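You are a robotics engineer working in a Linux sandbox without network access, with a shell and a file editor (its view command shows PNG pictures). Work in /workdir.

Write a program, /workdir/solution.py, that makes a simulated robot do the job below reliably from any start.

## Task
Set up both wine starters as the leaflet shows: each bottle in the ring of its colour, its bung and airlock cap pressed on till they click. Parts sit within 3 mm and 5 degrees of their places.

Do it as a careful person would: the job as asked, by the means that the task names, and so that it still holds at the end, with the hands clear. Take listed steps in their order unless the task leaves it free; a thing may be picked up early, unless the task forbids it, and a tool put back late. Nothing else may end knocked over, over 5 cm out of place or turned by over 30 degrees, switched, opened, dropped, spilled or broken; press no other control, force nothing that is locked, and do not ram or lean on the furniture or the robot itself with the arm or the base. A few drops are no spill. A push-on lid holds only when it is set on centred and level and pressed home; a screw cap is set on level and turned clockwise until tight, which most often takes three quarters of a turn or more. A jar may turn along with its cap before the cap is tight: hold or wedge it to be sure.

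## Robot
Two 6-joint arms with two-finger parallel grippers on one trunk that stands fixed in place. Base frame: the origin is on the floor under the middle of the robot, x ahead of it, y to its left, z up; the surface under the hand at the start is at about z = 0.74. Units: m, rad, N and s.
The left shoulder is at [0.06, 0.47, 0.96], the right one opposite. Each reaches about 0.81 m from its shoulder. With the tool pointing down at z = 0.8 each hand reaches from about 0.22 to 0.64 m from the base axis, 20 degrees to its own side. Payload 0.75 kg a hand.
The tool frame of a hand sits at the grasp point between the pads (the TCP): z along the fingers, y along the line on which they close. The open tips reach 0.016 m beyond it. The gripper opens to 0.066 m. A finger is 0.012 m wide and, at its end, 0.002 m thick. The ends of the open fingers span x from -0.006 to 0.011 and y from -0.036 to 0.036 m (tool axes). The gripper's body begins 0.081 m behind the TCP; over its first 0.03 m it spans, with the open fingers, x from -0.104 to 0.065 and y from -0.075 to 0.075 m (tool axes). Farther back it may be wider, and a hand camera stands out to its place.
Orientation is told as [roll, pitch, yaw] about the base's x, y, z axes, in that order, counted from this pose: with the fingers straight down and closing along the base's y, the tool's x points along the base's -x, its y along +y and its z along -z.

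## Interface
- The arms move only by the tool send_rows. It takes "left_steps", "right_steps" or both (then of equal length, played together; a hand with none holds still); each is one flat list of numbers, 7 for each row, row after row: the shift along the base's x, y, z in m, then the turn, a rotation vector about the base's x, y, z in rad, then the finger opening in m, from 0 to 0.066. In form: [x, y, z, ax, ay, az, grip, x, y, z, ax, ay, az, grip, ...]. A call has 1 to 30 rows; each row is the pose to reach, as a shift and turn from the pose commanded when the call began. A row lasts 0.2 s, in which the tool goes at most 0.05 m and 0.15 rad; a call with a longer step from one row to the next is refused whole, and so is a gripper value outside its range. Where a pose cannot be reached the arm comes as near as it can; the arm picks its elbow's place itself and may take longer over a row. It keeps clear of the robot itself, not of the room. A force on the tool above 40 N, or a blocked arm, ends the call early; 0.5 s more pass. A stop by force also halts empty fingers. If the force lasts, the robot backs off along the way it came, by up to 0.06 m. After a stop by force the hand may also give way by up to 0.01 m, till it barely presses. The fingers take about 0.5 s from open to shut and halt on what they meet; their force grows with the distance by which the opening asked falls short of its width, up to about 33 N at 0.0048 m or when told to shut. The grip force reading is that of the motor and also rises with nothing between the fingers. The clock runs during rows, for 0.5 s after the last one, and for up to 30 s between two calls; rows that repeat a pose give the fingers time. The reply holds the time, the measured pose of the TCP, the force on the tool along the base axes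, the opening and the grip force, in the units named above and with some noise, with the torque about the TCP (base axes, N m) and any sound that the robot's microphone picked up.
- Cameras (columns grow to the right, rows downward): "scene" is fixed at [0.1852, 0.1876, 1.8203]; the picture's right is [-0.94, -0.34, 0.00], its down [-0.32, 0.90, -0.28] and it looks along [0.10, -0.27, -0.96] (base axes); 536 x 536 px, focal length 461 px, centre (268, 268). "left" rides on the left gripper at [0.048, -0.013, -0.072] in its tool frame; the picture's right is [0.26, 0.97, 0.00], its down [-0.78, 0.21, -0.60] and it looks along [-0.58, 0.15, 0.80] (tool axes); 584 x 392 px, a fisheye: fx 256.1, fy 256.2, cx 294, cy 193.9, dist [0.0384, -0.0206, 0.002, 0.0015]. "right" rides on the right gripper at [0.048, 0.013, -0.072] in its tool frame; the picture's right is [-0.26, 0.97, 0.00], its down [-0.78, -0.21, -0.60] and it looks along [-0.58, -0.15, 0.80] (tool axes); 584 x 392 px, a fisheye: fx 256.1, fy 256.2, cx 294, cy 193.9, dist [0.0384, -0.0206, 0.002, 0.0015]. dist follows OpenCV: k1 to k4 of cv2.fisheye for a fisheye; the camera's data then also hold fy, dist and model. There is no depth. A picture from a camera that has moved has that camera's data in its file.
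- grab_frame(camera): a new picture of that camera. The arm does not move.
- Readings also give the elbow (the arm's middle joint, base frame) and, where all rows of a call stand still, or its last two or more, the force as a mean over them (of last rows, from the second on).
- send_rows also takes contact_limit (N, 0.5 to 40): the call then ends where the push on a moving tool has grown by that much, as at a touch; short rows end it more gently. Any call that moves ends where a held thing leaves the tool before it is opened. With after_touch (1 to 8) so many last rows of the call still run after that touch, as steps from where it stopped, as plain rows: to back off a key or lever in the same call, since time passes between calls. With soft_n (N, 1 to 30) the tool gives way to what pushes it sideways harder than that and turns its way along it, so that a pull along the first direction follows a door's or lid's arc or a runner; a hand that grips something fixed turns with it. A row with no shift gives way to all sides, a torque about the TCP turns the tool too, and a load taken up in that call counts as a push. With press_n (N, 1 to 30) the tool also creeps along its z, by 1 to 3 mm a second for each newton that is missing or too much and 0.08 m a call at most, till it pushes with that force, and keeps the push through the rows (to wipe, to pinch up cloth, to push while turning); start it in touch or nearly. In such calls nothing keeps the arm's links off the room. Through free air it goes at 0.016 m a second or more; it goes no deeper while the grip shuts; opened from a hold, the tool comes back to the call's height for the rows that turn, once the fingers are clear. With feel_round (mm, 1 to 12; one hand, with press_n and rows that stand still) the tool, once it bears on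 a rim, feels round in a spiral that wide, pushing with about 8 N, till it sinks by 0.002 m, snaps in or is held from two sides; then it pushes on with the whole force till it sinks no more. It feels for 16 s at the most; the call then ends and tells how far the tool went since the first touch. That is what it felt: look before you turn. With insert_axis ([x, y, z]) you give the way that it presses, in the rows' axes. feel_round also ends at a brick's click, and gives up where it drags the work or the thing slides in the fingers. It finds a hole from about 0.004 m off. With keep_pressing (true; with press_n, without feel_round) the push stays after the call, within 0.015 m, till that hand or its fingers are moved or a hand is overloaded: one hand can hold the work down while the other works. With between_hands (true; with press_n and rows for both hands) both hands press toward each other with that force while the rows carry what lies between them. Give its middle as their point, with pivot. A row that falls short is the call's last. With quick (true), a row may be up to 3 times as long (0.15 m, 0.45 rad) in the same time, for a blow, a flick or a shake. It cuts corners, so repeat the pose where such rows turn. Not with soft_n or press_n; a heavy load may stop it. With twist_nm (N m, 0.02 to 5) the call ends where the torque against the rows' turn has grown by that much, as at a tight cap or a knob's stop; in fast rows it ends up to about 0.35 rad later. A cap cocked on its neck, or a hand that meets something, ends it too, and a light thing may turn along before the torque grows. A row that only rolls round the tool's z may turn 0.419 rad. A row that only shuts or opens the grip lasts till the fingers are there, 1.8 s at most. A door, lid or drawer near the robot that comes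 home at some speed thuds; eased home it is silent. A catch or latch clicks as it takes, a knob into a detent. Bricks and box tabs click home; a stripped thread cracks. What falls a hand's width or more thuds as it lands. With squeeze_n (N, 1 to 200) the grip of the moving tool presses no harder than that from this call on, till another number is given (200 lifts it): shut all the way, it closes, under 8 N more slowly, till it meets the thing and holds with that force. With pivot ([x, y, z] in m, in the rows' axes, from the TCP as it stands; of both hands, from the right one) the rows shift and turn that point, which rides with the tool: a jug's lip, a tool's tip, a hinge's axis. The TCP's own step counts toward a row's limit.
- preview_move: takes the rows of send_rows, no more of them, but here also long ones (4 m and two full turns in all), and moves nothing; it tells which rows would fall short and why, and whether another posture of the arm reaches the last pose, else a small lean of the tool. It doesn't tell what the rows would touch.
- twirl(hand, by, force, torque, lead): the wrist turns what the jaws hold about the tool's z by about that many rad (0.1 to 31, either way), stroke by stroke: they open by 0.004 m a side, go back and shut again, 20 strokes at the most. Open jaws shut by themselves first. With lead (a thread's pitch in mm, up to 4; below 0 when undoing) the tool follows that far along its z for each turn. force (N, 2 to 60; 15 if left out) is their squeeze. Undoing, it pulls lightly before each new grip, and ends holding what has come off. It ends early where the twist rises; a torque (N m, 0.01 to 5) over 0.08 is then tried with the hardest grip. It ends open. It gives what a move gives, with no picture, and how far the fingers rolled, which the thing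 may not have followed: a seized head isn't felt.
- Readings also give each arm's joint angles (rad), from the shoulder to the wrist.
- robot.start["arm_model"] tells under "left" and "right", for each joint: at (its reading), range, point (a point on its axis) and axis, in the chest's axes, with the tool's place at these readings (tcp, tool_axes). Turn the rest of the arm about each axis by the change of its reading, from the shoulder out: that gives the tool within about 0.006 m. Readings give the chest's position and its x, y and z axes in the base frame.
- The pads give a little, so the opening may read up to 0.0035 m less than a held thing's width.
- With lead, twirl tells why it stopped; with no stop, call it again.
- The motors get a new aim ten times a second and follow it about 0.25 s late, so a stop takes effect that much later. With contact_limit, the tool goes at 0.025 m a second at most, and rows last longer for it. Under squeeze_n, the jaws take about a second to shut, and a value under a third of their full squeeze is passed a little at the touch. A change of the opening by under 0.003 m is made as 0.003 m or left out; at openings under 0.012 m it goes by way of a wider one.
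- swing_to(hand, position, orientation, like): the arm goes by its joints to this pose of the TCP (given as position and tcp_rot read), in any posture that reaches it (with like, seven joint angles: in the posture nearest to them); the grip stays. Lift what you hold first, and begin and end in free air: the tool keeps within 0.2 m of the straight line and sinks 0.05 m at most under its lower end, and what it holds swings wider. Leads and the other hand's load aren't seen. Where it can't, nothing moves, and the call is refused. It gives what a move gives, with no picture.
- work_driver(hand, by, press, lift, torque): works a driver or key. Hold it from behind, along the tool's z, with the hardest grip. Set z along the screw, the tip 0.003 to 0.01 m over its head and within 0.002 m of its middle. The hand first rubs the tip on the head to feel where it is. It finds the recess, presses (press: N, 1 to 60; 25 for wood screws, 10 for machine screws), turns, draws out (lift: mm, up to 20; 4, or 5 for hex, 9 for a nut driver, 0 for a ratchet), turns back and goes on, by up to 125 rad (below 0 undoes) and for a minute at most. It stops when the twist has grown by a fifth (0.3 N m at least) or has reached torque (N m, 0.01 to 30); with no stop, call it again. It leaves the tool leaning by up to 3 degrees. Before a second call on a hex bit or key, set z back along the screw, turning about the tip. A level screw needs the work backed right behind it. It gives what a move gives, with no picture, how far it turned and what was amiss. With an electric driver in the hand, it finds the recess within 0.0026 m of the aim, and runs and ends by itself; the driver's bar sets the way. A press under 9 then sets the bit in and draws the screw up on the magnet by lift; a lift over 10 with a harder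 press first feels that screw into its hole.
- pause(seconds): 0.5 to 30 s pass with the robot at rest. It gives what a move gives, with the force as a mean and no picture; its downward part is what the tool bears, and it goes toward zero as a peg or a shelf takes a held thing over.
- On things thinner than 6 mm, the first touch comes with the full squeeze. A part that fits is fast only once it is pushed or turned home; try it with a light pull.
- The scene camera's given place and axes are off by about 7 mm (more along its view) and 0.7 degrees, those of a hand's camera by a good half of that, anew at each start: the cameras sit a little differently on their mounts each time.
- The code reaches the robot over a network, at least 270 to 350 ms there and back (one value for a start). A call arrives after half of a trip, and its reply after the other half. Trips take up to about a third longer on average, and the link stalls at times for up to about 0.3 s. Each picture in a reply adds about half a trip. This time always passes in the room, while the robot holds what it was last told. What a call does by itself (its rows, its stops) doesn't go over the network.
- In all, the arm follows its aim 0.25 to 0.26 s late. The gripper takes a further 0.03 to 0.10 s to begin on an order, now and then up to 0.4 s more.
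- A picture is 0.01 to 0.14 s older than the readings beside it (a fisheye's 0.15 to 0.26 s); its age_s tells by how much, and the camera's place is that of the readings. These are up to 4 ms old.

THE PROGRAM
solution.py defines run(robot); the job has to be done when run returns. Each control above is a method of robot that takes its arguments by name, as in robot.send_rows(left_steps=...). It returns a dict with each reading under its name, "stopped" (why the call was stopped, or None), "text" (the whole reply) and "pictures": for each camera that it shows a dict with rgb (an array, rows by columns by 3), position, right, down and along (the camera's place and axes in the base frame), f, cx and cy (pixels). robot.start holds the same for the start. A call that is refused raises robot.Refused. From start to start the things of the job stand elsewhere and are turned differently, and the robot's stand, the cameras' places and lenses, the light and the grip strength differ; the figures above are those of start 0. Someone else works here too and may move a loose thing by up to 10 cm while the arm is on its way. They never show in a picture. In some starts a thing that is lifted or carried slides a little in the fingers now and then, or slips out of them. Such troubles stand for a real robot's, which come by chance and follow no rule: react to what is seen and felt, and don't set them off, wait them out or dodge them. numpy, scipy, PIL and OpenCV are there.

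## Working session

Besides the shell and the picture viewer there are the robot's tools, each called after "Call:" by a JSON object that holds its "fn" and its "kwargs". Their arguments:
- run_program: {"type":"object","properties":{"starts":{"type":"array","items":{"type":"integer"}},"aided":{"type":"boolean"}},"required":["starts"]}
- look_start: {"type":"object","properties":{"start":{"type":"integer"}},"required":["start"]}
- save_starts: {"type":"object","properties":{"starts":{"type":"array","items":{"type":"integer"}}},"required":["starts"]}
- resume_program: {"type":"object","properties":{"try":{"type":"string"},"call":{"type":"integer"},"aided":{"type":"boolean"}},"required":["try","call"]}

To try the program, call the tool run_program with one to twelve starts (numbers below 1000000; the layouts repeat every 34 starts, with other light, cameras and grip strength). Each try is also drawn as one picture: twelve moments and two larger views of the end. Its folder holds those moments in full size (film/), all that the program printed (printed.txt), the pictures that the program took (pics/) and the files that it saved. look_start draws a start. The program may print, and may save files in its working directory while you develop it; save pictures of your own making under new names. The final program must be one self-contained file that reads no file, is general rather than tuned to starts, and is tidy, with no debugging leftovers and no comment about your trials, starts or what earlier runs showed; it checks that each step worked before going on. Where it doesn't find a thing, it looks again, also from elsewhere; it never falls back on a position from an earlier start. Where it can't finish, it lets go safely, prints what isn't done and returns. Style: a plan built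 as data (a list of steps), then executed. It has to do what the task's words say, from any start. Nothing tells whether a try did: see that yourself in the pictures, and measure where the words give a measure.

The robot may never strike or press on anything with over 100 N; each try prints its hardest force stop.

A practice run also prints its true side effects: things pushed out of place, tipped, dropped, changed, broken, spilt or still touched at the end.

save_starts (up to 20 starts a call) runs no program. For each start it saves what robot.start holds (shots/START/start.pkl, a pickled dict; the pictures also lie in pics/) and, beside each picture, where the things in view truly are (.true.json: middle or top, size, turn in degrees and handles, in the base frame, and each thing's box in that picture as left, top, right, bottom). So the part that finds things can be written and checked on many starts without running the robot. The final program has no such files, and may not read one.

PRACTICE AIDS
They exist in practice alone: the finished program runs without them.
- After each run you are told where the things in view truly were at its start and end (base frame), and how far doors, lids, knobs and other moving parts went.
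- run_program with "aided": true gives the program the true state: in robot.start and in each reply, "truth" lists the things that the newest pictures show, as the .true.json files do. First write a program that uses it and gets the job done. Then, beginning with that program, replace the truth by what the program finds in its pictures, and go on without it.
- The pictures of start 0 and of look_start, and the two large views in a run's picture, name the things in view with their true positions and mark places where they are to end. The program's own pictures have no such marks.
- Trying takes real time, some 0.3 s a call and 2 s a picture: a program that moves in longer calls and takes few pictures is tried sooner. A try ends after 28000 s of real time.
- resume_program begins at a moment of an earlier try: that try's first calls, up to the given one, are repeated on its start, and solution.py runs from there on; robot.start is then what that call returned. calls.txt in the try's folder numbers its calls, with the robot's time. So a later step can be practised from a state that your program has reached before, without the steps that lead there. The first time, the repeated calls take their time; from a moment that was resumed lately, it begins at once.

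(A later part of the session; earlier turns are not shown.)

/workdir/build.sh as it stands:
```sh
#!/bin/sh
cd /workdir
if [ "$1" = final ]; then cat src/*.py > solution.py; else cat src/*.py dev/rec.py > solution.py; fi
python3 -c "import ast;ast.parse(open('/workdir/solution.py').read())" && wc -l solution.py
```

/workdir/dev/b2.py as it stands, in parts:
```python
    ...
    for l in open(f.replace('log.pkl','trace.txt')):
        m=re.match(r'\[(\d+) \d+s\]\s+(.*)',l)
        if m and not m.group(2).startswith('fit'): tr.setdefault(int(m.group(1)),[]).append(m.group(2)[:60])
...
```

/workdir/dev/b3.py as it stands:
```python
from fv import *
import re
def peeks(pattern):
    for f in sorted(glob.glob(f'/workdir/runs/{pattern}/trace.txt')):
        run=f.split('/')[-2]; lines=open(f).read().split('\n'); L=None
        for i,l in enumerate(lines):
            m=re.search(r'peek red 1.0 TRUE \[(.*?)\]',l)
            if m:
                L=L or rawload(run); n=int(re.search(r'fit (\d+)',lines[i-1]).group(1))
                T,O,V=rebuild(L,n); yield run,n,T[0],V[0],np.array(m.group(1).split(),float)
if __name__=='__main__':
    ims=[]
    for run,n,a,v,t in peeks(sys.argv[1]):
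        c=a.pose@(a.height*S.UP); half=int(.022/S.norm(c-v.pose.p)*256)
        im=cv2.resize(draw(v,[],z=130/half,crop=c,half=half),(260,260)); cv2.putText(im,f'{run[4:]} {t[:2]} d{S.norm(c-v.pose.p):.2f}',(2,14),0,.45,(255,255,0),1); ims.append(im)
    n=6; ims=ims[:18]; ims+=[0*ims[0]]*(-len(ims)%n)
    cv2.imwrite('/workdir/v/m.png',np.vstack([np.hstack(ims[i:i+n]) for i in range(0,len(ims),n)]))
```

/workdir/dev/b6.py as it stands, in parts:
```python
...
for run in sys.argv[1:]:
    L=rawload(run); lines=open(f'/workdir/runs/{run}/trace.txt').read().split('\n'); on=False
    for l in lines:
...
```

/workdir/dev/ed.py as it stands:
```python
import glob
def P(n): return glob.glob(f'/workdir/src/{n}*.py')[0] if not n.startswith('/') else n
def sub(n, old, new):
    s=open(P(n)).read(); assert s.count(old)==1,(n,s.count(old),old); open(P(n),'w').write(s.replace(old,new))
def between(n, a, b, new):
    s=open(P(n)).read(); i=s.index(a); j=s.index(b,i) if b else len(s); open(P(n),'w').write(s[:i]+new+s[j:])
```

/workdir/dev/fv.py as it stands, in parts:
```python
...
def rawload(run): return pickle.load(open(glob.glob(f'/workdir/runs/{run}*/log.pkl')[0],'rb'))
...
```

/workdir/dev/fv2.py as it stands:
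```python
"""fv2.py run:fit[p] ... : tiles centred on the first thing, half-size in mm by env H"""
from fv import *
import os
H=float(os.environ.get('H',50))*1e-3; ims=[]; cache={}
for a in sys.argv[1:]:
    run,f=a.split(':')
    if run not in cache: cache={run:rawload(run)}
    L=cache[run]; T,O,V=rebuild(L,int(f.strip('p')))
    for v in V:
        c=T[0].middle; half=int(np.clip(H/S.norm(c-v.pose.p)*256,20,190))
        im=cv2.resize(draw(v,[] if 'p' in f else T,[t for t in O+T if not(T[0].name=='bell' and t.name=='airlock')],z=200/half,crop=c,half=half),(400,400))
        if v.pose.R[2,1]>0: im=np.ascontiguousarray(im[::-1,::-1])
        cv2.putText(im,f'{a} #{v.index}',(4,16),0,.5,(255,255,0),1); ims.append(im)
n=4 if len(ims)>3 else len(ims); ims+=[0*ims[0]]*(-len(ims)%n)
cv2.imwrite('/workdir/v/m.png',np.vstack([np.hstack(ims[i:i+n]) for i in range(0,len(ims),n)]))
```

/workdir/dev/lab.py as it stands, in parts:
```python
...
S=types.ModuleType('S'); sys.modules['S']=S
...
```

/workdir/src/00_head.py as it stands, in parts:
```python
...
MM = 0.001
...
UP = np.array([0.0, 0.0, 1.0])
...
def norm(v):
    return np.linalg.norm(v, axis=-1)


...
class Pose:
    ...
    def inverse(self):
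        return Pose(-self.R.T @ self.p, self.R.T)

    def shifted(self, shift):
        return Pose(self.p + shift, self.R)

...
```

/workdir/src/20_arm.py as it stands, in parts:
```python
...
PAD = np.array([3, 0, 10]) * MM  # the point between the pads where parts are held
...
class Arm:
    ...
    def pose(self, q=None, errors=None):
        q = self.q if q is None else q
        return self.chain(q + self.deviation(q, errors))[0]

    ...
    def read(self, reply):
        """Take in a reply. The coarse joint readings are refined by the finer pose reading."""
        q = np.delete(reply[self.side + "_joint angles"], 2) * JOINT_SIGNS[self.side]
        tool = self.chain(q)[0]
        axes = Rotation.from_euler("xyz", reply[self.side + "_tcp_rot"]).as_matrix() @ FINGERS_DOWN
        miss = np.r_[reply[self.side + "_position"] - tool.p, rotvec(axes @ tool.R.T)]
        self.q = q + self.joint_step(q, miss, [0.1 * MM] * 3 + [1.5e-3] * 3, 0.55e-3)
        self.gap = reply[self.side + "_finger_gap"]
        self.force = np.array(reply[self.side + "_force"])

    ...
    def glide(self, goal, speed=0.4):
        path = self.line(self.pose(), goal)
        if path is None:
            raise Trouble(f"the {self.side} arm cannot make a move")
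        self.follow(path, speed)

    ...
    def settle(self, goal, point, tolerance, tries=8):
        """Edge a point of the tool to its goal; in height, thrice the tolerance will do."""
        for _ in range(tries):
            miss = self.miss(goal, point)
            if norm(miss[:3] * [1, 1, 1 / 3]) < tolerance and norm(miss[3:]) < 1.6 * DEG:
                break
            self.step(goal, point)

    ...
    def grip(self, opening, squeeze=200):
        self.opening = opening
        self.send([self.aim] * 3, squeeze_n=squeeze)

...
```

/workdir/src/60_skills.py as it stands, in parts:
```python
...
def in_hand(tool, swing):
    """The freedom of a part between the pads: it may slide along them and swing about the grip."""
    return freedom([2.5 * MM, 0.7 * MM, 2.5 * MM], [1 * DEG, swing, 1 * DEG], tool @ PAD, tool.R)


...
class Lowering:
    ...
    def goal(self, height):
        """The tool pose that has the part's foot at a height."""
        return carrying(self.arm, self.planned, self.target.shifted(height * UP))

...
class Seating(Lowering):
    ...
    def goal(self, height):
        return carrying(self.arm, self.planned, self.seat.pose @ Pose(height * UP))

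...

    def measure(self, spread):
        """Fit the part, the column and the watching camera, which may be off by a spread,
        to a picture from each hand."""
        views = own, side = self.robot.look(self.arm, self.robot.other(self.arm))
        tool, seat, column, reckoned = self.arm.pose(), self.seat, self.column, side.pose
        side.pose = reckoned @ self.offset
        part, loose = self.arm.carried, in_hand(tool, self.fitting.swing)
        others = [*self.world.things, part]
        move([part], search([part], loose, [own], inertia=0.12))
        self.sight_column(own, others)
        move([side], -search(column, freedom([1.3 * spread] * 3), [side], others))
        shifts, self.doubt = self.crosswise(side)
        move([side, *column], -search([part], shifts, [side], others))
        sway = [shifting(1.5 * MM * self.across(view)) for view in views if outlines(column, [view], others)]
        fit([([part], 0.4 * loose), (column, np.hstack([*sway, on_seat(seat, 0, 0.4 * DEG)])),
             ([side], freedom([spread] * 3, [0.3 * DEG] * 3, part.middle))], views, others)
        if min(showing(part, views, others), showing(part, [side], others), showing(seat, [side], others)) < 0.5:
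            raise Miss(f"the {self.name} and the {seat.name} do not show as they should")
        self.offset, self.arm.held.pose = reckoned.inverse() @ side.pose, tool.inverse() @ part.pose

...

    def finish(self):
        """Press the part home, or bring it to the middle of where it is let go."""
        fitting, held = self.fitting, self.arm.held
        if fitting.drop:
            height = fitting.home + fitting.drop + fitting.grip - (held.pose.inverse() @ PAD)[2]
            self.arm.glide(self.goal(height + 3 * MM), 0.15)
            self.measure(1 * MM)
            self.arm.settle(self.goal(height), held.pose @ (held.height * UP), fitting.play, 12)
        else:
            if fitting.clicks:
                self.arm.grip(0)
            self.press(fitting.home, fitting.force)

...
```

Call:
{"fn": "run_program", "kwargs": {"starts": [26,27,29,31,33,23], "aided": true}}

```text
start 26: the program ran to its end; ended at 1909 s after 953 calls; force stops 0; side effects: none; picture: runs/031_start26/film.png
truly, at the start (base frame, m): bottle board middle [0.425, -0.055, 0.756], turned -91.0 degrees; plum starter bottle middle [0.534, 0.203, 0.819], turned 158.0 degrees; airlock middle [0.371, -0.371, 0.779], turned -146.0 degrees; airlock bell middle [0.341, 0.113, 0.755], turned -10.0 degrees; apple starter bottle middle [0.439, 0.196, 0.819], turned -179.0 degrees; airlock middle [0.589, -0.028, 0.779], turned -40.0 degrees; airlock bell middle [0.257, -0.238, 0.755], turned -28.0 degrees; bored bung middle [0.239, 0.091, 0.754], turned 140.0 degrees; airlock cap middle [0.537, -0.143, 0.746], turned -78.0 degrees; bored bung middle [0.236, 0.326, 0.754], turned -91.0 degrees; airlock cap middle [0.593, -0.328, 0.746], turned 131.0 degrees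; drilled block middle [0.485, -0.275, 0.754], turned -90.0 degrees
truly, at the end (base frame, m): bottle board middle [0.426, -0.055, 0.756], turned -91.0 degrees; plum starter bottle middle [0.431, 0.016, 0.833], turned 139.0 degrees; airlock middle [0.189, -0.149, 0.757], turned -156.0 degrees; airlock bell middle [0.433, 0.015, 0.951], turned 30.0 degrees; apple starter bottle middle [0.428, -0.125, 0.833], turned 63.0 degrees; airlock middle [0.432, 0.016, 0.94], turned -39.0 degrees; airlock bell middle [0.194, -0.161, 0.754], turned 24.0 degrees; bored bung middle [0.428, -0.125, 0.91], turned 39.0 degrees; airlock cap middle [0.537, -0.143, 0.746], turned -78.0 degrees; bored bung middle [0.431, 0.016, 0.911], turned 9.0 degrees; airlock cap middle [0.593, -0.328, 0.746], turned 131.0 degrees
Trouble with the bell at the yellow ring: the bell does not sit right on the airlock
Trouble with the airlock at the yellow ring: no airlock is in sight and in reach
Trouble with the airlock at the yellow ring: no airlock is in sight and in reach
Trouble with the airlock at the yellow ring: no airlock is in sight and in reach
Trouble with the airlock at the yellow ring: no airlock is in sight and in reach
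Trouble with the airlock at the yellow ring: no airlock is in sight and in reach
Not done: airlock at the yellow ring; bell at the yellow ring; cap at the purple ring; cap at the yellow ring

start 27: the program ran to its end; ended at 1282 s after 666 calls; force stops 0; side effects: none; picture: runs/031_start27/film.png
truly, at the start (base frame, m): bottle board middle [0.456, -0.017, 0.756], turned -167.0 degrees; plum starter bottle middle [0.423, 0.276, 0.819], turned 104.0 degrees; airlock middle [0.396, -0.144, 0.779], turned 7.0 degrees; airlock bell middle [0.263, 0.092, 0.755], turned -44.0 degrees; apple starter bottle middle [0.258, 0.268, 0.819], turned -11.0 degrees; airlock middle [0.415, -0.409, 0.779], turned -33.0 degrees; airlock bell middle [0.297, -0.268, 0.755], turned 47.0 degrees; bored bung middle [0.615, 0.307, 0.754], turned -110.0 degrees; airlock cap middle [0.259, -0.387, 0.746], turned 146.0 degrees; bored bung middle [0.48, 0.156, 0.754], turned -131.0 degrees; airlock cap middle [0.388, -0.26, 0.746], turned -32.0 degrees; drilled block middle [0.485, -0.325, 0.754], turned -90.0 degrees
truly, at the end (base frame, m): bottle board middle [0.456, -0.017, 0.756], turned -167.0 degrees; plum starter bottle middle [0.525, -0.007, 0.833], turned 115.0 degrees; airlock middle [0.525, -0.007, 0.94], turned -85.0 degrees; airlock bell middle [0.525, -0.007, 0.951], turned 76.0 degrees; apple starter bottle middle [0.387, -0.036, 0.833], turned 30.0 degrees; airlock middle [0.387, -0.037, 0.94], turned -51.0 degrees; airlock bell middle [0.388, -0.037, 0.951], turned -53.0 degrees; bored bung middle [0.525, -0.007, 0.91], turned 177.0 degrees; airlock cap middle [0.387, -0.037, 0.977], turned -75.0 degrees; bored bung middle [0.387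, -0.036, 0.911], turned -70.0 degrees; airlock cap middle [0.525, -0.007, 0.976], turned 78.0 degrees; drilled block middle [0.485, -0.325, 0.754], turned -90.0 degrees
Trouble with the bung at the purple ring: the bung is not where it was
Both wine starters are set up.

start 29: the program ran to its end; ended at 1162 s after 638 calls; force stops 0; side effects: none; picture: runs/031_start29/film.png
truly, at the start (base frame, m): bottle board middle [0.357, -0.074, 0.756], turned -91.0 degrees; plum starter bottle middle [0.49, -0.002, 0.819], turned -12.0 degrees; airlock middle [0.556, -0.321, 0.779], turned 13.0 degrees; airlock bell middle [0.251, -0.285, 0.755], turned 107.0 degrees; apple starter bottle middle [0.407, 0.27, 0.819], turned -142.0 degrees; airlock middle [0.328, -0.325, 0.779], turned -179.0 degrees; airlock bell middle [0.524, -0.091, 0.755], turned -152.0 degrees; bored bung middle [0.22, 0.044, 0.754], turned -172.0 degrees; airlock cap middle [0.492, -0.195, 0.746], turned 68.0 degrees; bored bung middle [0.295, 0.145, 0.754], turned -151.0 degrees; airlock cap middle [0.333, -0.471, 0.746], turned -176.0 degrees; drilled block middle [0.435, -0.325, 0.754], turned -90.0 degrees; starters leaflet middle [0.705, -0.171, 0.873], turned -87.0 degrees
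truly, at the end (base frame, m): bottle board middle [0.357, -0.074, 0.756], turned -91.0 degrees; plum starter bottle middle [0.362, -0.005, 0.833], turned -20.0 degrees; airlock middle [0.362, -0.005, 0.94], turned 78.0 degrees; airlock bell middle [0.36, -0.146, 0.951], turned 28.0 degrees; apple starter bottle middle [0.359, -0.145, 0.833], turned 86.0 degrees; airlock middle [0.36, -0.145, 0.94], turned 81.0 degrees; airlock bell middle [0.362, -0.007, 0.951], turned -162.0 degrees; bored bung middle [0.359, -0.145, 0.911], turned -81.0 degrees; airlock cap middle [0.362, -0.006, 0.977], turned 28.0 degrees; bored bung middle [0.362, -0.005, 0.911], turned -29.0 degrees; airlock cap middle [0.36, -0.145, 0.976], turned -46.0 degrees; drilled block middle [0.435, -0.325, 0.754], turned -90.0 degrees
Both wine starters are set up.

start 31: the program ran to its end; ended at 1120 s after 633 calls; force stops 0; side effects: none; picture: runs/031_start31/film.png
truly, at the start (base frame, m): bottle board middle [0.384, -0.026, 0.756], turned -88.0 degrees; plum starter bottle middle [0.524, 0.154, 0.819], turned 54.0 degrees; airlock middle [0.304, -0.312, 0.779], turned 152.0 degrees; airlock bell middle [0.236, 0.176, 0.755], turned 127.0 degrees; apple starter bottle middle [0.219, 0.382, 0.819], turned -114.0 degrees; airlock middle [0.281, -0.097, 0.779], turned -113.0 degrees; airlock bell middle [0.53, -0.057, 0.755], turned 31.0 degrees; bored bung middle [0.446, 0.246, 0.754], turned 96.0 degrees; airlock cap middle [0.499, -0.407, 0.746], turned 4.0 degrees; bored bung middle [0.34, 0.152, 0.754], turned -78.0 degrees; airlock cap middle [0.327, -0.389, 0.746], turned -78.0 degrees; drilled block middle [0.435, -0.275, 0.754], turned -90.0 degrees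; starters leaflet middle [0.711, 0.015, 0.873], turned -92.0 degrees
truly, at the end (base frame, m): bottle board middle [0.385, -0.027, 0.756], turned -88.0 degrees; plum starter bottle middle [0.386, 0.043, 0.833], turned 33.0 degrees; airlock middle [0.39, -0.097, 0.94], turned 54.0 degrees; airlock bell middle [0.387, 0.041, 0.951], turned -113.0 degrees; apple starter bottle middle [0.39, -0.097, 0.833], turned -37.0 degrees; airlock middle [0.386, 0.043, 0.94], turned -72.0 degrees; airlock bell middle [0.391, -0.098, 0.951], turned -8.0 degrees; bored bung middle [0.386, 0.043, 0.911], turned -55.0 degrees; airlock cap middle [0.39, -0.097, 0.976], turned -76.0 degrees; bored bung middle [0.39, -0.097, 0.911], turned -27.0 degrees; airlock cap middle [0.386, 0.042, 0.977], turned -128.0 degrees; drilled block middle [0.435, -0.275, 0.754], turned -90.0 degrees
Both wine starters are set up.

start 33: the program ran to its end; ended at 1304 s after 698 calls; force stops 0; side effects: none; picture: runs/031_start33/film.png
truly, at the start (base frame, m): bottle board middle [0.447, -0.037, 0.756], turned -86.0 degrees; plum starter bottle middle [0.312, 0.329, 0.819], turned 117.0 degrees; airlock middle [0.563, -0.055, 0.779], turned -78.0 degrees; airlock bell middle [0.239, -0.07, 0.755], turned -151.0 degrees; apple starter bottle middle [0.31, 0.097, 0.819], turned -10.0 degrees; airlock middle [0.389, -0.248, 0.779], turned -129.0 degrees; airlock bell middle [0.573, -0.326, 0.755], turned 65.0 degrees; bored bung middle [0.501, 0.299, 0.754], turned 88.0 degrees; airlock cap middle [0.293, -0.134, 0.746], turned -69.0 degrees; bored bung middle [0.23, 0.144, 0.754], turned -112.0 degrees; airlock cap middle [0.346, -0.334, 0.746], turned 13.0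 degrees; drilled block middle [0.485, -0.325, 0.754], turned -90.0 degrees; starters leaflet middle [0.713, -0.091, 0.873], turned -92.0 degrees
truly, at the end (base frame, m): bottle board middle [0.447, -0.037, 0.756], turned -86.0 degrees; plum starter bottle middle [0.448, 0.033, 0.833], turned 145.0 degrees; airlock middle [0.455, -0.106, 0.94], turned -98.0 degrees; airlock bell middle [0.447, 0.03, 0.951], turned -73.0 degrees; apple starter bottle middle [0.455, -0.107, 0.833], turned -31.0 degrees; airlock middle [0.448, 0.032, 0.941], turned 153.0 degrees; airlock bell middle [0.456, -0.106, 0.951], turned 5.0 degrees; bored bung middle [0.448, 0.033, 0.911], turned -44.0 degrees; airlock cap middle [0.448, 0.031, 0.977], turned -29.0 degrees; bored bung middle [0.455, -0.107, 0.91], turned 16.0 degrees; airlock cap middle [0.455, -0.106, 0.976], turned -77.0 degrees; drilled block middle [0.485, -0.325, 0.754], turned -90.0 degrees
Trouble with the bung at the purple ring: the bung is not where it was
Both wine starters are set up.

start 23: the program ran to its end; ended at 1361 s after 730 calls; force stops 0; side effects: none; picture: runs/031_start23/film.png
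truly, at the start (base frame, m): bottle board middle [0.552, 0.095, 0.756], turned 5.0 degrees; plum starter bottle middle [0.522, 0.252, 0.819], turned -19.0 degrees; airlock middle [0.474, -0.173, 0.779], turned -86.0 degrees; airlock bell middle [0.484, -0.388, 0.755], turned -20.0 degrees; apple starter bottle middle [0.34, 0.042, 0.819], turned 127.0 degrees; airlock middle [0.591, -0.143, 0.779], turned -41.0 degrees; airlock bell middle [0.71, -0.333, 0.755], turned 127.0 degrees; bored bung middle [0.429, 0.289, 0.754], turned 103.0 degrees; airlock cap middle [0.37, -0.232, 0.746], turned 93.0 degrees; bored bung middle [0.463, -0.019, 0.754], turned 7.0 degrees; airlock cap middle [0.42, -0.307, 0.746], turned 179.0 degrees; drilled block middle [0.535, -0.275, 0.754], turned -90.0 degrees
truly, at the end (base frame, m): bottle board middle [0.552, 0.095, 0.756], turned 5.0 degrees; plum starter bottle middle [0.482, 0.092, 0.833], turned -40.0 degrees; airlock middle [0.482, 0.092, 0.94], turned -6.0 degrees; apple starter bottle middle [0.622, 0.105, 0.833], turned 128.0 degrees; airlock middle [0.622, 0.104, 0.94], turned 123.0 degrees; airlock bell middle [0.625, 0.103, 0.951], turned -64.0 degrees; bored bung middle [0.622, 0.105, 0.911], turned -18.0 degrees; airlock cap middle [0.622, 0.104, 0.976], turned 153.0 degrees; bored bung middle [0.482, 0.092, 0.91], turned -34.0 degrees; airlock cap middle [0.482, 0.092, 0.976], turned -41.0 degrees
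Both wine starters are set up.
```

```bash
cd /workdir; n=$(grep -n "TROUBLE" runs/031_start26/trace.txt | head -1 | cut -d: -f1); sed -n "$((n-62)),$((n+14))p" runs/031_start26/trace.txt | cut -c1-190
```

```text
[453 842s]   move cost 0.4 seats
[453 842s] PICK bell right cost 0.4 pitch 35 [ 256.7 -235.6  740.1]
[459 859s]     fit 75 bell:1.4
[459 859s]   found [ 258.1 -236.   740.5] tilt0.1
[462 864s]     fit 76 bell:1.4
[462 864s]   found [ 258.5 -236.2  741. ] tilt0.1
[462 864s]   WAY False bell fit 76 tilt 0 true 0
[465 868s]     fit 77 bell:1.7
[465 868s]   found [ 258.8 -236.3  741.5] tilt0.3
[466 870s]       step miss [0.8 0.5 0. ]
[467 871s]       step miss [-1.9 -1.6 -0.8]
[468 872s]       step miss [-0.1 -0.3  0.7]
[471 876s]     fit 78 bell:1.6
[471 876s]   hold True pad-on-part h25.2 r0.5 tilt0.4 gap21.8 true [-1.8 -1.8 -1.2] tilt 0
[474 881s]     fit 79 bell:1.6
[474 881s]   hold True pad-on-part h25.4 r0.3 tilt0.5 gap21.8 true [-1.4 -1.4 -0.5] tilt 0
[474 881s]   seat
[477 895s]   watch
[480 902s]     fit 80 bell:1.5
[480 902s]   hold True pad-on-part h25.5 r0.3 tilt0.9 gap21.8 true [ 1.9 -1.7  0. ] tilt 1
[480 902s]   enter
[480 902s]   before  [ -1.5  -1.1 109. ] ang0.2
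[483 904s]     fit 81 bell:0.9/1.0 apple bottle:0.0/1.8 bung:0.0/1.2 airlock:1.7/1.6
[483 904s]   measure [  0.9  -1.8 104.9] ang0.3 pad-on-part h27.1 r1.9 tilt0.8 gap21.8 seat tilt1.0 offset [ 2.7 -0.5 -1. ]
[483 904s]      bell TRUE [ 2. -1. 80.] err [ 0.3 -0.5  0.4]
[484 907s]   before  [-0.2 -0.7 93.9] ang0.4
[487 908s]     fit 82 bell:0.8/1.1 apple bottle:0.0/2.2 bung:0.0/1.2 airlock:1.4/1.7
[487 908s]   measure [-0.1 -0.6 92.6] ang0.5 pad-on-part h28.0 r2.7 tilt0.7 gap21.8 seat tilt1.0 offset [ 3.7 -2.9 -1.4]
[487 908s]      bell TRUE [ 0. -1. 68.] err [0.8 1.  0.2]
[488 911s]       step [-0.9  0.2 83.6] ang0.6 load 0 fz 4 gap 21.8
[489 912s]       step [-1.   0.4 82.7] ang0.6 load 0 fz 3 gap 21.8
[490 913s]       step [-0.1  0.1 80. ] ang0.6 load 0 fz -0 gap 21.8
[490 913s]   before  [-0.1  0.1 80. ] ang0.6
[493 915s]     fit 83 bell:0.8/1.1 apple bottle:0.0/2.3 bung:0.0/1.2 airlock:1.4/1.6
[493 915s]   measure [ 0.1 -0.4 79.4] ang0.4 pad-on-part h28.6 r3.1 tilt1.7 gap21.8 seat tilt1.3 offset [ 4.3 -4.3 -1.1]
[493 915s]      bell TRUE [ 1.  0. 56.] err [ 0.1  0.4 -1.1]
[494 917s]       step [ 1.4 -0.  81.1] ang0.2 load 0 fz -5 gap 21.8
[495 919s]       step [-0.4  0.1 80.4] ang0.6 load 0 fz -2 gap 21.8
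[496 921s]       step [ 0.  -0.3 77.9] ang0.4 load 0 fz 1 gap 21.8
[497 923s]       step [ 0.6  0.3 76.3] ang0.3 load 0 fz 4 gap 21.8
[498 925s]       step [ 0.3 -0.4 72.9] ang0.4 load 0 fz 4 gap 21.8
[498 925s]   finish
[499 928s]   before  [ 0.1 -0.1 63.3] ang0.1
[502 929s]     fit 84 bell:1.3/0.7 apple bottle:1.0/2.3 bung:0.1/1.2 airlock:1.2/1.6
[502 929s]   measure [-0.5 -0.6 70.4] ang0.3 pad-on-part h20.6 r2.2 tilt1.3 gap21.8 seat tilt1.0 offset [ 4.1 -3.7 -1. ]
[502 929s]      bell TRUE [ 0.  0. 39.] err [ 0.2 -0.1  6.9]
[503 932s]       step [-0.2 -0.3 63.1] ang1.0 load 0 fz 5 gap 21.8
[504 933s]       step [ 0.3  0.2 63.1] ang0.8 load 0 fz 7 gap 21.8
[505 934s]       step [ 0.5  0.5 63.3] ang0.7 load 0 fz 7 gap 21.8
[506 935s]       step [ 0.7  1.  62.5] ang0.5 load 0 fz 7 gap 21.8
[507 936s]       step [ 0.5  0.5 62.5] ang0.6 load 0 fz 3 gap 21.8
[508 938s]       step [ 0.6  0.3 62.4] ang0.2 load 0 fz 4 gap 21.8
[509 939s]       step [ 0.7  0.5 62.4] ang0.1 load 0 fz 7 gap 21.6
[510 940s]       step [ 0.9  0.6 62.3] ang0.1 load 0 fz 9 gap 21.6
[511 942s]       step [ 0.6  0.5 62.3] ang0.2 load 0 fz 8 gap 21.6
[512 943s]       step [ 0.8  0.5 62.4] ang0.4 load 0 fz 9 gap 21.6
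[513 944s]       step [ 0.6  0.4 62.4] ang0.3 load 0 fz 11 gap 21.6
[514 945s]       step [ 1.   0.8 62.3] ang0.5 load 0 fz 14 gap 21.6
[514 945s]   let_go
[516 955s]    !! {'heard': 'thud'}
[521 968s]     fit 85 airlock:1.0
[521 968s]   peek red 0.0 
[521 968s] TROUBLE in conclude : the bell does not sit right on the airlock
[521 968s] survey
[521 968s]   withdraw
[522 973s]   tour
[569 1057s]   tour
[604 1135s] stock purple ring[429,17,754] plum bottle[428,21,753] bung[430,18,895] airlock[430,18,900] bell[430,18,935] yellow ring[427,-123,755] apple bottle[427,-121,753] bung[427,-122,895
[604 1135s]   choose
[604 1135s] TROUBLE in choose : no airlock is in sight and in reach
[604 1135s] survey
[604 1135s]   withdraw
[604 1135s]   tour
[651 1248s]   tour
[695 1334s] stock purple ring[428,17,755] plum bottle[428,21,754] bung[430,19,896] airlock[430,19,901] bell[430,18,936] yellow ring[427,-123,755] apple bottle[426,-121,753] bung[427,-122,896
[695 1334s]   choose
[695 1334s] TROUBLE in choose : no airlock is in sight and in reach
```

```bash
cd /workdir/dev; H=30 python3 fv2.py 031_start26:83 031_start26:84 031_start26:83p 031_start26:84p; for r in 26 27 29 31 33 23; do grep -A5 "finish" ../runs/031_start$r/trace.txt | grep -B1 -A2 "fit [0-9]* bell" | grep -v before | cut -c11-140 | sed 's/.... bottle:[0-9./]* bung:[0-9./]*//; s/seat tilt.*//' | paste -sd' ' | sed 's/--/\n/; s/  */ /g'; done; python3 b5.py '031*' | tail -17
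```

```text
 fit 73 bell:1.1/1.3 airlock:1.2/1.6 measure [ 0.5 -0.3 66.1] ang0.5 pad-on-part h27.3 r2.5 tilt1.6 gap21.8 bell TRUE [ 1. -1. 42.] err [ 0.6 -0.3 -0.4] fit 84 bell:1.3/0.7 a airlock:1.2/1.6 measure [-0.5 -0.6 70.4] ang0.3 pad-on-part h20.6 r2.2 tilt1.3 gap21.8 bell TRUE [ 0. 0. 39.] err [ 0.2 -0.1 6.9]
 fit 76 bell:1.4/1.1 airlock:1.5/1.6 measure [ 0.2 -0.9 61.8] ang0.7 pad-on-part h28.7 r4.4 tilt1.1 gap21.8 bell TRUE [ 1. -1. 37.] err [-0.7 0.6 0.3] ] fit 87 bell:1.7/1.0 a airlock:1.7/1.2 ] measure [ 0.2 -0.2 63.5] ang0.3 pad-on-part h27.3 r2.1 tilt1.3 gap21.6 ] bell TRUE [ 1. -1. 38.] err [-0.2 0.3 1. ]
 fit 73 bell:1.5/0.9 airlock:1.6/1.4 measure [-1. 0.2 62.1] ang0.3 pad-on-part h29.4 r3.5 tilt1.7 gap21.5 bell TRUE [-1. -1. 37.] err [0.7 0.5 0.7] fit 84 bell:1.5/0.9 a airlock:1.6/1.5 measure [ 0.3 -0.5 63.8] ang0.1 pad-on-part h28.7 r4.6 tilt0.6 gap22.0 bell TRUE [ 1. -2. 39.] err [-0.4 1.1 0.3]
 fit 73 bell:1.7/0.9 airlock:1.3/1.6 measure [-0.6 -0.3 65.2] ang0.3 pad-on-part h28.0 r2.2 tilt2.1 gap21.6 bell TRUE [ 0. -2. 40.] err [0.2 0.6 0.8] fit 84 bell:1.7/0.9 a airlock:1.4/1.5 measure [-0.9 -0.3 63.8] ang0.4 pad-on-part h28.1 r2.8 tilt1.7 gap22.0 bell TRUE [ 0. -1. 39.] err [0. 0.2 0.3]
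 fit 75 bell:1.5/0.8 airlock:1.3/1.6 measure [-1.2 -0.6 63.4] ang1.1 pad-on-part h26.3 r1.1 tilt2.1 gap21.9 bell TRUE [ 1. -2. 39.] err [-1.2 1. -0.1] ] fit 86 bell:1.7/1.1 a airlock:1.2/1.5 ] measure [ 0.1 0.6 67. ] ang0.5 pad-on-part h25.5 r0.5 tilt0.4 gap21.6 ] bell TRUE [ 0. 1. 43.] err [-0.2 -0.4 -0.4]
 fit 81 bell:1.5/1.0 airlock:1.1/1.6 measure [ 0.5 -1.7 62.7] ang0.7 pad-on-part h28.0 r4.8 tilt0.5 gap22.0 bell TRUE [ 1. -1. 39.] err [ 0. -0.6 -0.7] ] fit 98 bell:1.0/0.8 a airlock:1.6/1.6 ] measure [-0.2 0.5 60.8] ang0.7 pad-on-part h28.3 r1.6 tilt1.0 gap21.6 ] bell TRUE [ 1. -1. 36.] err [-0.8 1.4 0.4]
031 23 r [54.9 -0.1  0.3  0.5 -0.4  0.6  0.8  0.6  0.8  0.6  0.4  1.   0.   7. ]
031 26 l [33.5  0.1  0.2 -0.6 -0.3  1.4  0.2  1.4  0.2  1.3  0.7  2.   1.   5. ]
031 27 l [43.6 -0.6  0.1  0.9  0.1  0.   0.   0.7  0.7  0.1  0.8  2.   0.   6. ]
031 27 r [33.2  0.3 -0.2 -0.1  0.3  0.6  0.8  1.2  1.6  0.7  0.4  1.   2.   4. ]
031 29 r [34.9  0.3 -0.5 -0.8 -0.3 -0.9  0.5 -0.9  0.5 -0.6  0.4  2.   2.  14. ]
031 29 r [33.6 -0.2 -0.4 -0.6  1.  -0.8  0.6 -0.1  1.4 -0.1  0.5  1.   1.   7. ]
031 31 l [34.2 -0.1 -0.4  0.4 -0.5  1.6 -1.2  3.  -1.1  1.5 -0.5  3.   1.   8. ]
031 31 r [35.4 -0.2  0.2 -0.2  0.1 -0.1  1.4  0.6  0.8  0.8  0.4  2.   2.  11. ]
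031 33 l [34.4 -0.3 -0.4  1.6  0.2  1.4  0.   1.4 -1.4  0.3 -0.8  1.   2.   7. ]
031 33 r [36.5 -0.5  0.4  0.4 -0.2  0.  -0.   0.  -0.  -0.4 -0.1  0.   0.   7. ]
pitch est(2) measerr(2) pre(2) post(2) peek(2) tilts steps
[37.43 -0.14 -0.08  0.15  0.01  0.39  0.31  0.8   0.35  0.44  0.22  1.5   1.1   7.6 ]
[6.5  0.29 0.33 0.7  0.43 0.84 0.67 1.   0.91 0.65 0.49 0.81 0.83 2.76]
pre-est [0.53 0.4 ] [0.87 0.66]
post-pre [0.41 0.04] [0.46 0.65]
peek-est [0.57 0.31] [0.64 0.5 ]
peek-pre [ 0.05 -0.09] [0.54 0.58]
```

View /workdir/v/m.png

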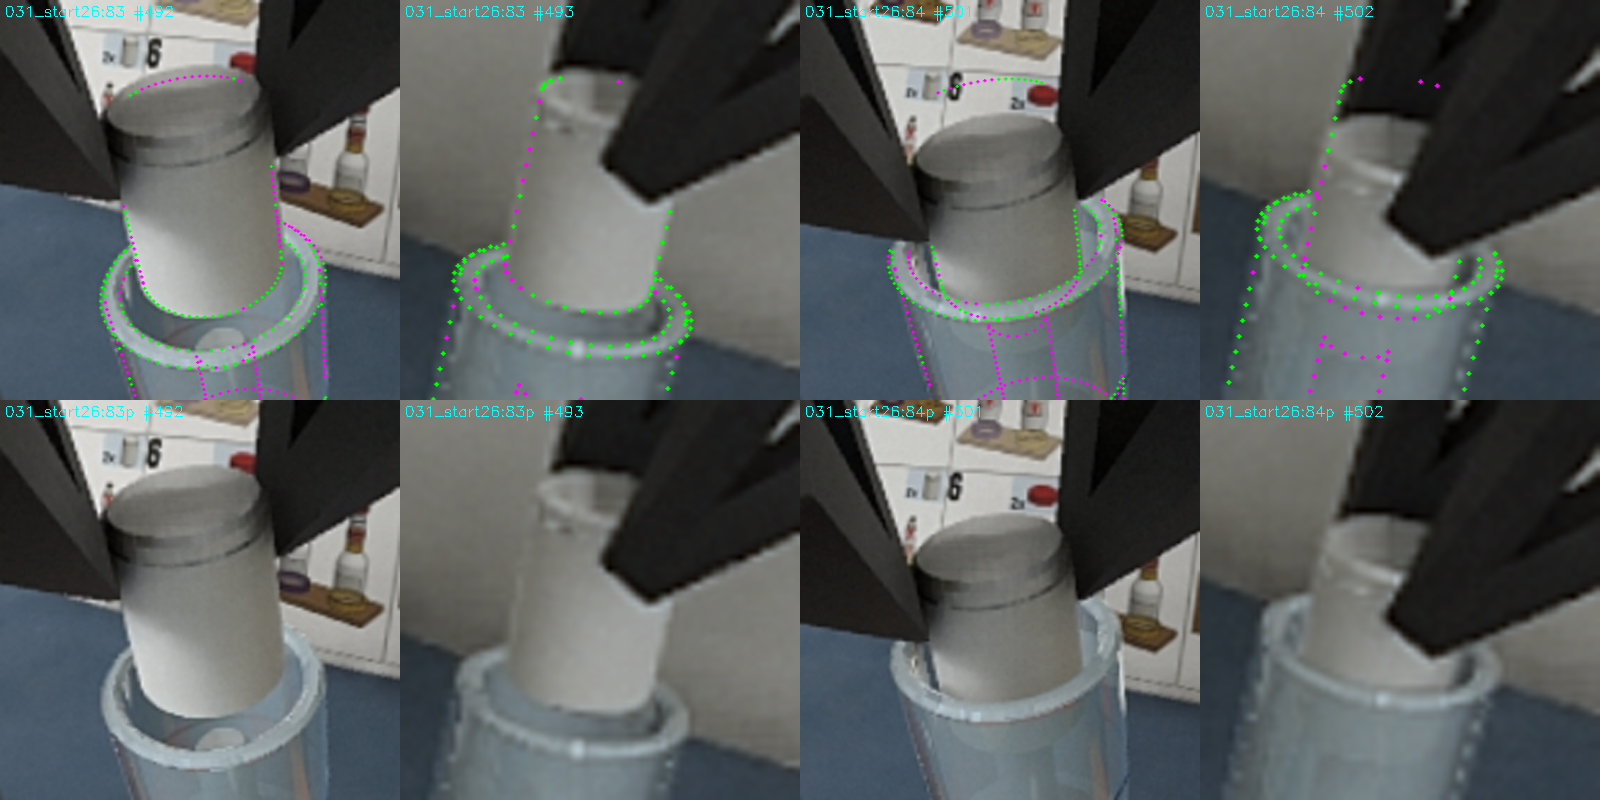

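```bash
cd /workdir/dev; python3 b7.py '031*'; grep "stock" ../runs/031_start26/trace.txt | tail -1 | cut -c180-500; grep -A22 "PICK cap" ../runs/031_start23/trace.txt | grep "step \[" | tail -3; cat > e3.py <<'EOF'
from ed import *
sub('60','''    def measure(self, spread):
        """Fit the part, the column and the watching camera, which may be off by a spread,
        to a picture from each hand."""''','''    def measure(self, spread, looseness=1.0):
        """Fit the part, the column and the watching camera, which may be off by a spread,
        to a picture from each hand. The looseness is the part's share of its freedom in the grip."""''')
sub('60','part, loose = self.arm.carried, in_hand(tool, self.fitting.swing)','part, loose = self.arm.carried, looseness * in_hand(tool, self.fitting.swing)')
between('60','''    def finish(self):''','''        else:
            if fitting.clicks''','''    def release(self):
        """The tool pose from which a part is dropped, with the fingertips just over the rim."""
        fitting, gripped = self.fitting, (self.arm.held.pose.inverse() @ PAD)[2]
        return self.goal(fitting.home + fitting.drop + fitting.grip - gripped)

    def finish(self):
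        """Press the part home, or bring its top over the middle of the place that it drops onto."""
        fitting, held = self.fitting, self.arm.held
        if fitting.drop:
            self.arm.glide(self.release().shifted(3 * MM * UP), 0.15)
            self.measure(1 * MM, 0.2)
            self.arm.settle(self.release(), held.pose @ (held.height * UP), fitting.play, 12)
''')
EOF
python3 e3.py; cd ..; ./build.sh
```

```text
031 23 [1. 0.] [0. 0.] d1.0  81(0,1) 78(1,1) 81(0,1) 82(2,1) 80(1,1) 78(1,1) 73(0,1) 71(1,1) 71(0,1) 70(1,1) 70(0,1) 70(0,2) 69(0,1)
031 23 [2. 0.] [ 3. -1.] d1.4  81(1,2) 80(1,1) 81(1,1) 77(1,1) 75(1,1) 76(2,1) 71(1,1) *71(1,1) 71(1,1) 70(1,1) 70(1,1) 69(1,0)
031 27 [1. 0.] [1. 0.] d0.0  82(0,0) 77(0,1) 75(0,0) 71(0,1) 71(0,0) 70(0,1) 70(0,0) 70(1,0) 70(0,0) 70(1,0) 69(0,0)
031 27 [1. 0.] [1. 0.] d0.0  82(3,1) 81(1,1) 77(1,1) 74(1,2) 70(1,2) *70(1,2) *70(0,2) 69(1,2) 69(1,2) *70(1,2) 69(1,1)
031 29 [ 0. -1.] [ 0. -3.] d2.0  81(1,1) 80(1,1) 80(1,1) 81(1,2) 81(2,2) 81(2,2) 82(1,2) 82(1,2) 76(2,1) 74(1,2) 71(1,2) 71(1,2) 70(2,2) 70(1,
031 29 [ 1. -1.] [ 0. -1.] d1.0  82(2,1) 81(1,1) 78(1,1) 75(0,1) 71(1,1) 71(1,1) 71(1,1) 71(1,1) 71(0,1) 70(0,1) 70(0,1) 69(1,1)
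031 31 [ 1. -3.] [ 1. -2.] d1.0  81(2,2) 81(2,2) 79(3,2) 75(2,2) 70(1,1) 72(0,2) 70(1,1) 70(1,1) 70(1,1) 70(1,1) 69(1,1)
031 31 [1. 0.] [1. 0.] d0.0  82(2,1) 81(1,1) 79(2,1) 78(1,1) 73(1,1) 70(1,1) *70(0,1) 70(0,1) 70(0,1) 70(1,1) 71(1,1) 70(1,1) *70(1,1) 70(
031 33 [ 0. -2.] [-1. -2.] d1.0  81(2,1) 77(1,1) 74(1,1) 70(1,1) 70(0,1) 70(1,1) 70(1,1) 70(1,1) 70(1,1)
031 33 [1. 0.] [0. 0.] d1.0  82(1,1) 78(0,1) 74(1,0) 71(0,0) 71(0,1) 70(1,0) 70(0,1) 70(0,1) 70(0,1) 69(0,1)
27,-122,895] airlock[212,-202,761]z-0.06 cap[593,-324,740] cap[536,-140,740]
[670 1241s]       step [0.9 1.5 2.4] ang0.4 load 0 fz 4 gap 42.3
[671 1243s]       step [-0.   0.6 -1.1] ang0.3 load 0 fz 4 gap 42.3
[672 1245s]       step [-0.8  1.6 -1.3] ang0.3 load 0 fz 6 gap 42.3
2121 solution.py
```

```bash
cd /workdir/dev; cat > b8.py <<'EOF'
from fv import *
import re
np.set_printoptions(precision=0,suppress=True,linewidth=200)
for a in sys.argv[1:]:
    run,k=a.split(':'); L=rawload(run); lines=open(f'/workdir/runs/{run}/trace.txt').read().split('\n'); tr={}
    for l in lines:
        m=re.match(r'\[(\d+) \d+s\]\s+(.*)',l)
        if m and not m.group(2).startswith(('fit','cap TRUE')): tr.setdefault(int(m.group(1)),[]).append(m.group(2)[:48])
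    snap=[c for c in tr if any('snap' in x for x in tr[c])][int(k)]
    cap=min((t for t in L[snap]['reply']['truth'] if t['name']=='airlock cap' and t['centre'][2]>.96),key=lambda t:min(S.norm(np.subtract(t['centre'],L[snap]['reply'][s+'_position'])) for s in('left','right') if s+'_steps' in L[snap]['kw'])); c0=np.array(cap['centre']); print('==',a)
    for c in range(snap-12,snap+3):
        T={t['name']:t for t in L[c]['reply'].get('truth') or [] if t['centre'][2]>.8 and S.norm(np.subtract(t['centre'],c0)[:2])<.012}
        print(c,' '.join(f"{n.split()[-1][:4]}{(np.array(t['centre'])-c0)[:2]*1e3}t{t['tilt']}y{t['yaw']:.0f}" for n,t in sorted(T.items()) if 'bung' not in n),'sq' if 'squeeze_n' in L[c]['kw'] else '','|'.join(tr.get(c,[]))[:60])
EOF
python3 b8.py 031_start29:2 031_start23:3 027_start17:2
```

```text
== 031_start29:2
555 airl[-1.  0.]t2y77 bell[-1. -1.]t2y-163 cap[-2. -2.]t2y28 bott[-1.  1.]t0y-20  step [-1.4 -0.9 80.2] ang0.6 load 0 fz 0 gap 42.
556 airl[-1.  0.]t2y77 bell[-1. -1.]t2y-163 cap[ 0. -1.]t2y28 bott[-1.  1.]t0y-20  step [ 0.6 -0.4 80.9] ang0.4 load 0 fz -2 gap 42
557 airl[-1.  0.]t2y77 bell[-1. -1.]t2y-163 cap[ 0. -1.]t2y28 bott[-1.  1.]t0y-20  step [ 0.3 -0.3 80.9] ang0.3 load 0 fz 2 gap 42.
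558 airl[-1.  0.]t2y77 bell[-1. -1.]t2y-163 cap[-1. -2.]t1y28 bott[-1.  1.]t0y-20  step [-0.7 -1.4 75.7] ang0.8 load 0 fz -1 gap 42
559 airl[-1.  0.]t2y77 bell[-1. -1.]t2y-163 cap[0. 0.]t2y28 bott[-1.  1.]t0y-20  step [ 0.3  0.1 73.4] ang0.7 load 0 fz 0 gap 42.|finish
560 airl[-1.  0.]t1y77 bell[-1. -2.]t1y-163 cap[0. 0.]t2y28 bott[-1.  1.]t0y-20 sq press
561 airl[-1.  1.]t1y77 bell[-1. -1.]t1y-163 cap[0. 1.]t2y28 bott[-1.  1.]t0y-20  step [ 0.2  1.9 70.8] ang0.5 load 0 fz 4 gap 41.
562 airl[0. 0.]t2y78 bell[ 0. -2.]t2y-162 cap[ 1. -1.]t2y28 bott[-1.  1.]t0y-20  step [ 1.6 -0.2 70.1] ang0.6 load 0 fz 1 gap 41.
563 airl[-1.  0.]t2y78 bell[-1. -3.]t2y-162 cap[-1. -2.]t2y28 bott[-1.  1.]t0y-20  step [-0.2 -1.3 69.5] ang0.7 load -3 fz -0 gap 4
564 airl[-1.  0.]t2y78 bell[-1. -2.]t2y-162 cap[-1. -1.]t2y28 bott[-1.  1.]t0y-20  step [-0.2 -0.  69.7] ang0.7 load -6 fz 4 gap 41
565 airl[0. 0.]t1y78 bell[-1. -2.]t1y-162 cap[0. 0.]t2y28 bott[-1.  1.]t0y-20  step [ 0.6  0.4 69.5] ang0.4 load -9 fz 9 gap 41
566 airl[-1.  0.]t2y78 bell[-1. -2.]t2y-162 cap[-1. -1.]t2y28 bott[-1.  1.]t0y-20  step [ 0.1 -0.7 69.4] ang0.5 load -12 fz 11 gap 
567 airl[-1.  1.]t1y78 bell[-1. -2.]t1y-162 cap[0. 0.]t1y28 bott[-1.  1.]t0y-20  !! {'heard': 'snap'}|step [ 0.5  0.3 68.2] ang0.4 load -15 f
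568 airl[-1.  1.]t1y78 bell[-1. -2.]t1y-162 cap[0. 0.]t1y28 bott[-1.  1.]t0y-20  
569 airl[-1.  1.]t1y78 bell[-1. -1.]t1y-162 cap[-1.  0.]t1y28 bott[-1.  1.]t0y-20 sq 
== 031_start23:3
710 airl[-1.  0.]t1y123 bell[1. 0.]t1y-63 cap[0. 0.]t1y153 bott[-1.  1.]t0y128  measure [ 0.3  0.6 80.8] ang0.4 pad-on-part h10.
711 airl[-1.  0.]t1y123 bell[1. 0.]t1y-63 cap[-1. -1.]t1y153 bott[-1.  1.]t0y128  step [-0.7 -0.6 80.1] ang0.4 load 0 fz -2 gap 41
712 airl[-1.  0.]t1y123 bell[1. 0.]t1y-63 cap[ 0. -1.]t1y153 bott[-1.  1.]t0y128  step [-0.  -0.3 80.9] ang0.3 load 0 fz -1 gap 41
713 airl[-1.  0.]t1y123 bell[1. 0.]t1y-63 cap[-1. -1.]t1y153 bott[-1.  1.]t0y128  step [-1.1 -0.3 77.2] ang0.8 load 0 fz -0 gap 41
714 airl[-1.  0.]t1y123 bell[1. 0.]t1y-63 cap[0. 0.]t1y153 bott[-1.  1.]t0y128  step [ 0.3  0.6 75.1] ang0.8 load 0 fz 0 gap 41.
715 airl[-1.  0.]t2y123 bell[ 1. -1.]t2y-63 cap[ 1. -1.]t1y153 bott[-1.  1.]t0y128  step [ 1.4 -0.2 75.5] ang0.5 load 0 fz 5 gap 41.
716 airl[0. 0.]t1y123 bell[ 2. -1.]t1y-63 cap[ 0. -1.]t1y153 bott[-1.  1.]t0y128  step [-0.2  0.2 71. ] ang0.9 load 0 fz 3 gap 41.|finish
717 airl[-1.  0.]t1y123 bell[ 2. -1.]t1y-63 cap[-1. -1.]t1y153 bott[-1.  1.]t0y128 sq press
718 airl[-1.  0.]t1y123 bell[ 2. -2.]t1y-64 cap[-1. -1.]t1y153 bott[-1.  1.]t0y128  step [-0.6 -0.  71. ] ang0.9 load 0 fz 2 gap 41.
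719 airl[0. 0.]t1y123 bell[ 2. -2.]t1y-64 cap[ 0. -1.]t1y153 bott[-1.  1.]t0y128  step [ 0.3 -0.2 70.5] ang0.8 load -3 fz 5 gap 41
720 airl[0. 0.]t1y123 bell[ 2. -2.]t1y-64 cap[ 0. -1.]t1y154 bott[-1.  1.]t0y128  step [ 0.7 -0.1 69.7] ang0.7 load -6 fz 8 gap 41
721 airl[-1.  0.]t1y123 bell[ 2. -2.]t1y-64 cap[ 0. -1.]t1y153 bott[-1.  1.]t0y128  step [-0.1  0.1 69.4] ang0.9 load -9 fz 9 gap 41
722 airl[-1.  0.]t0y123 bell[ 2. -1.]t0y-64 cap[0. 0.]t0y153 bott[-1.  1.]t0y128  !! {'heard': 'snap'}|step [-0.   1.  68.5] ang1.0 load -12 f
723 airl[0. 0.]t0y123 bell[ 2. -1.]t0y-64 cap[0. 1.]t0y153 bott[-1.  1.]t0y128  
724 airl[-1.  0.]t0y123 bell[ 2. -1.]t0y-64 cap[-1.  0.]t0y153 bott[-1.  1.]t0y128 sq 
== 027_start17:2
546 airl[0. 0.]t1y5 bell[ 1. -1.]t1y4 cap[0. 1.]t2y66 bott[0. 1.]t0y100  step [-0.7  1.3 81.2] ang0.3 load 0 fz -0 gap 42
547 airl[0. 0.]t1y5 bell[ 1. -1.]t1y4 cap[0. 0.]t1y66 bott[0. 1.]t0y100  step [-0.7  0.4 80.9] ang0.2 load 0 fz -0 gap 42
548 airl[0. 0.]t1y5 bell[ 1. -1.]t1y4 cap[ 0. -1.]t1y66 bott[0. 1.]t0y100  step [-0.5 -0.5 78.8] ang0.2 load 0 fz 4 gap 42.
549 airl[0. 0.]t1y5 bell[ 1. -1.]t1y4 cap[0. 0.]t1y66 bott[0. 1.]t0y100  step [-0.3  0.4 75.2] ang0.3 load 0 fz 4 gap 42.
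550 airl[0. 0.]t1y5 bell[ 1. -1.]t1y4 cap[0. 0.]t1y66 bott[0. 1.]t0y100  step [-0.2  0.3 72.6] ang0.4 load 0 fz 5 gap 42.|finish
551 airl[0. 0.]t1y4 bell[0. 2.]t1y3 cap[0. 0.]t1y66 bott[0. 1.]t0y100 sq press
552 airl[0. 0.]t1y4 bell[0. 2.]t1y3 cap[ 0. -1.]t1y66 bott[0. 1.]t0y100  step [ 0.  -0.4 69.9] ang0.6 load 0 fz 5 gap 41.
553 airl[0. 0.]t1y4 bell[0. 2.]t1y3 cap[ 1. -1.]t1y66 bott[0. 1.]t0y100  step [ 0.2 -0.1 69.9] ang0.6 load 0 fz 4 gap 41.
554 airl[0. 0.]t1y4 bell[0. 2.]t1y3 cap[1. 0.]t1y66 bott[0. 1.]t0y100  step [ 0.5  0.3 69.8] ang0.4 load -3 fz 6 gap 41
555 airl[0. 0.]t1y4 bell[0. 2.]t1y3 cap[1. 0.]t1y66 bott[0. 1.]t0y100  step [ 0.5  0.6 69.7] ang0.2 load -6 fz 10 gap 4
556 airl[0. 0.]t1y4 bell[0. 2.]t1y3 cap[1. 0.]t1y66 bott[0. 1.]t0y100  step [-0.   0.1 69.5] ang0.3 load -9 fz 11 gap 4
557 airl[0. 0.]t1y4 bell[0. 2.]t1y3 cap[ 0. -1.]t1y66 bott[0. 1.]t0y100  step [-0.2 -0.3 69.3] ang0.4 load -12 fz 13 gap 
558 airl[0. 0.]t1y4 bell[0. 2.]t1y3 cap[0. 0.]t1y66 bott[0. 1.]t0y100  !! {'heard': 'snap'}|step [-0.1 -0.  68.2] ang0.4 load -15 f
559 airl[0. 0.]t1y4 bell[0. 2.]t1y3 cap[ 0. -1.]t1y66 bott[0. 1.]t0y100  
560 airl[0. 0.]t1y4 bell[0. 2.]t1y3 cap[ 0. -1.]t1y66 bott[0. 1.]t0y100 sq 
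```

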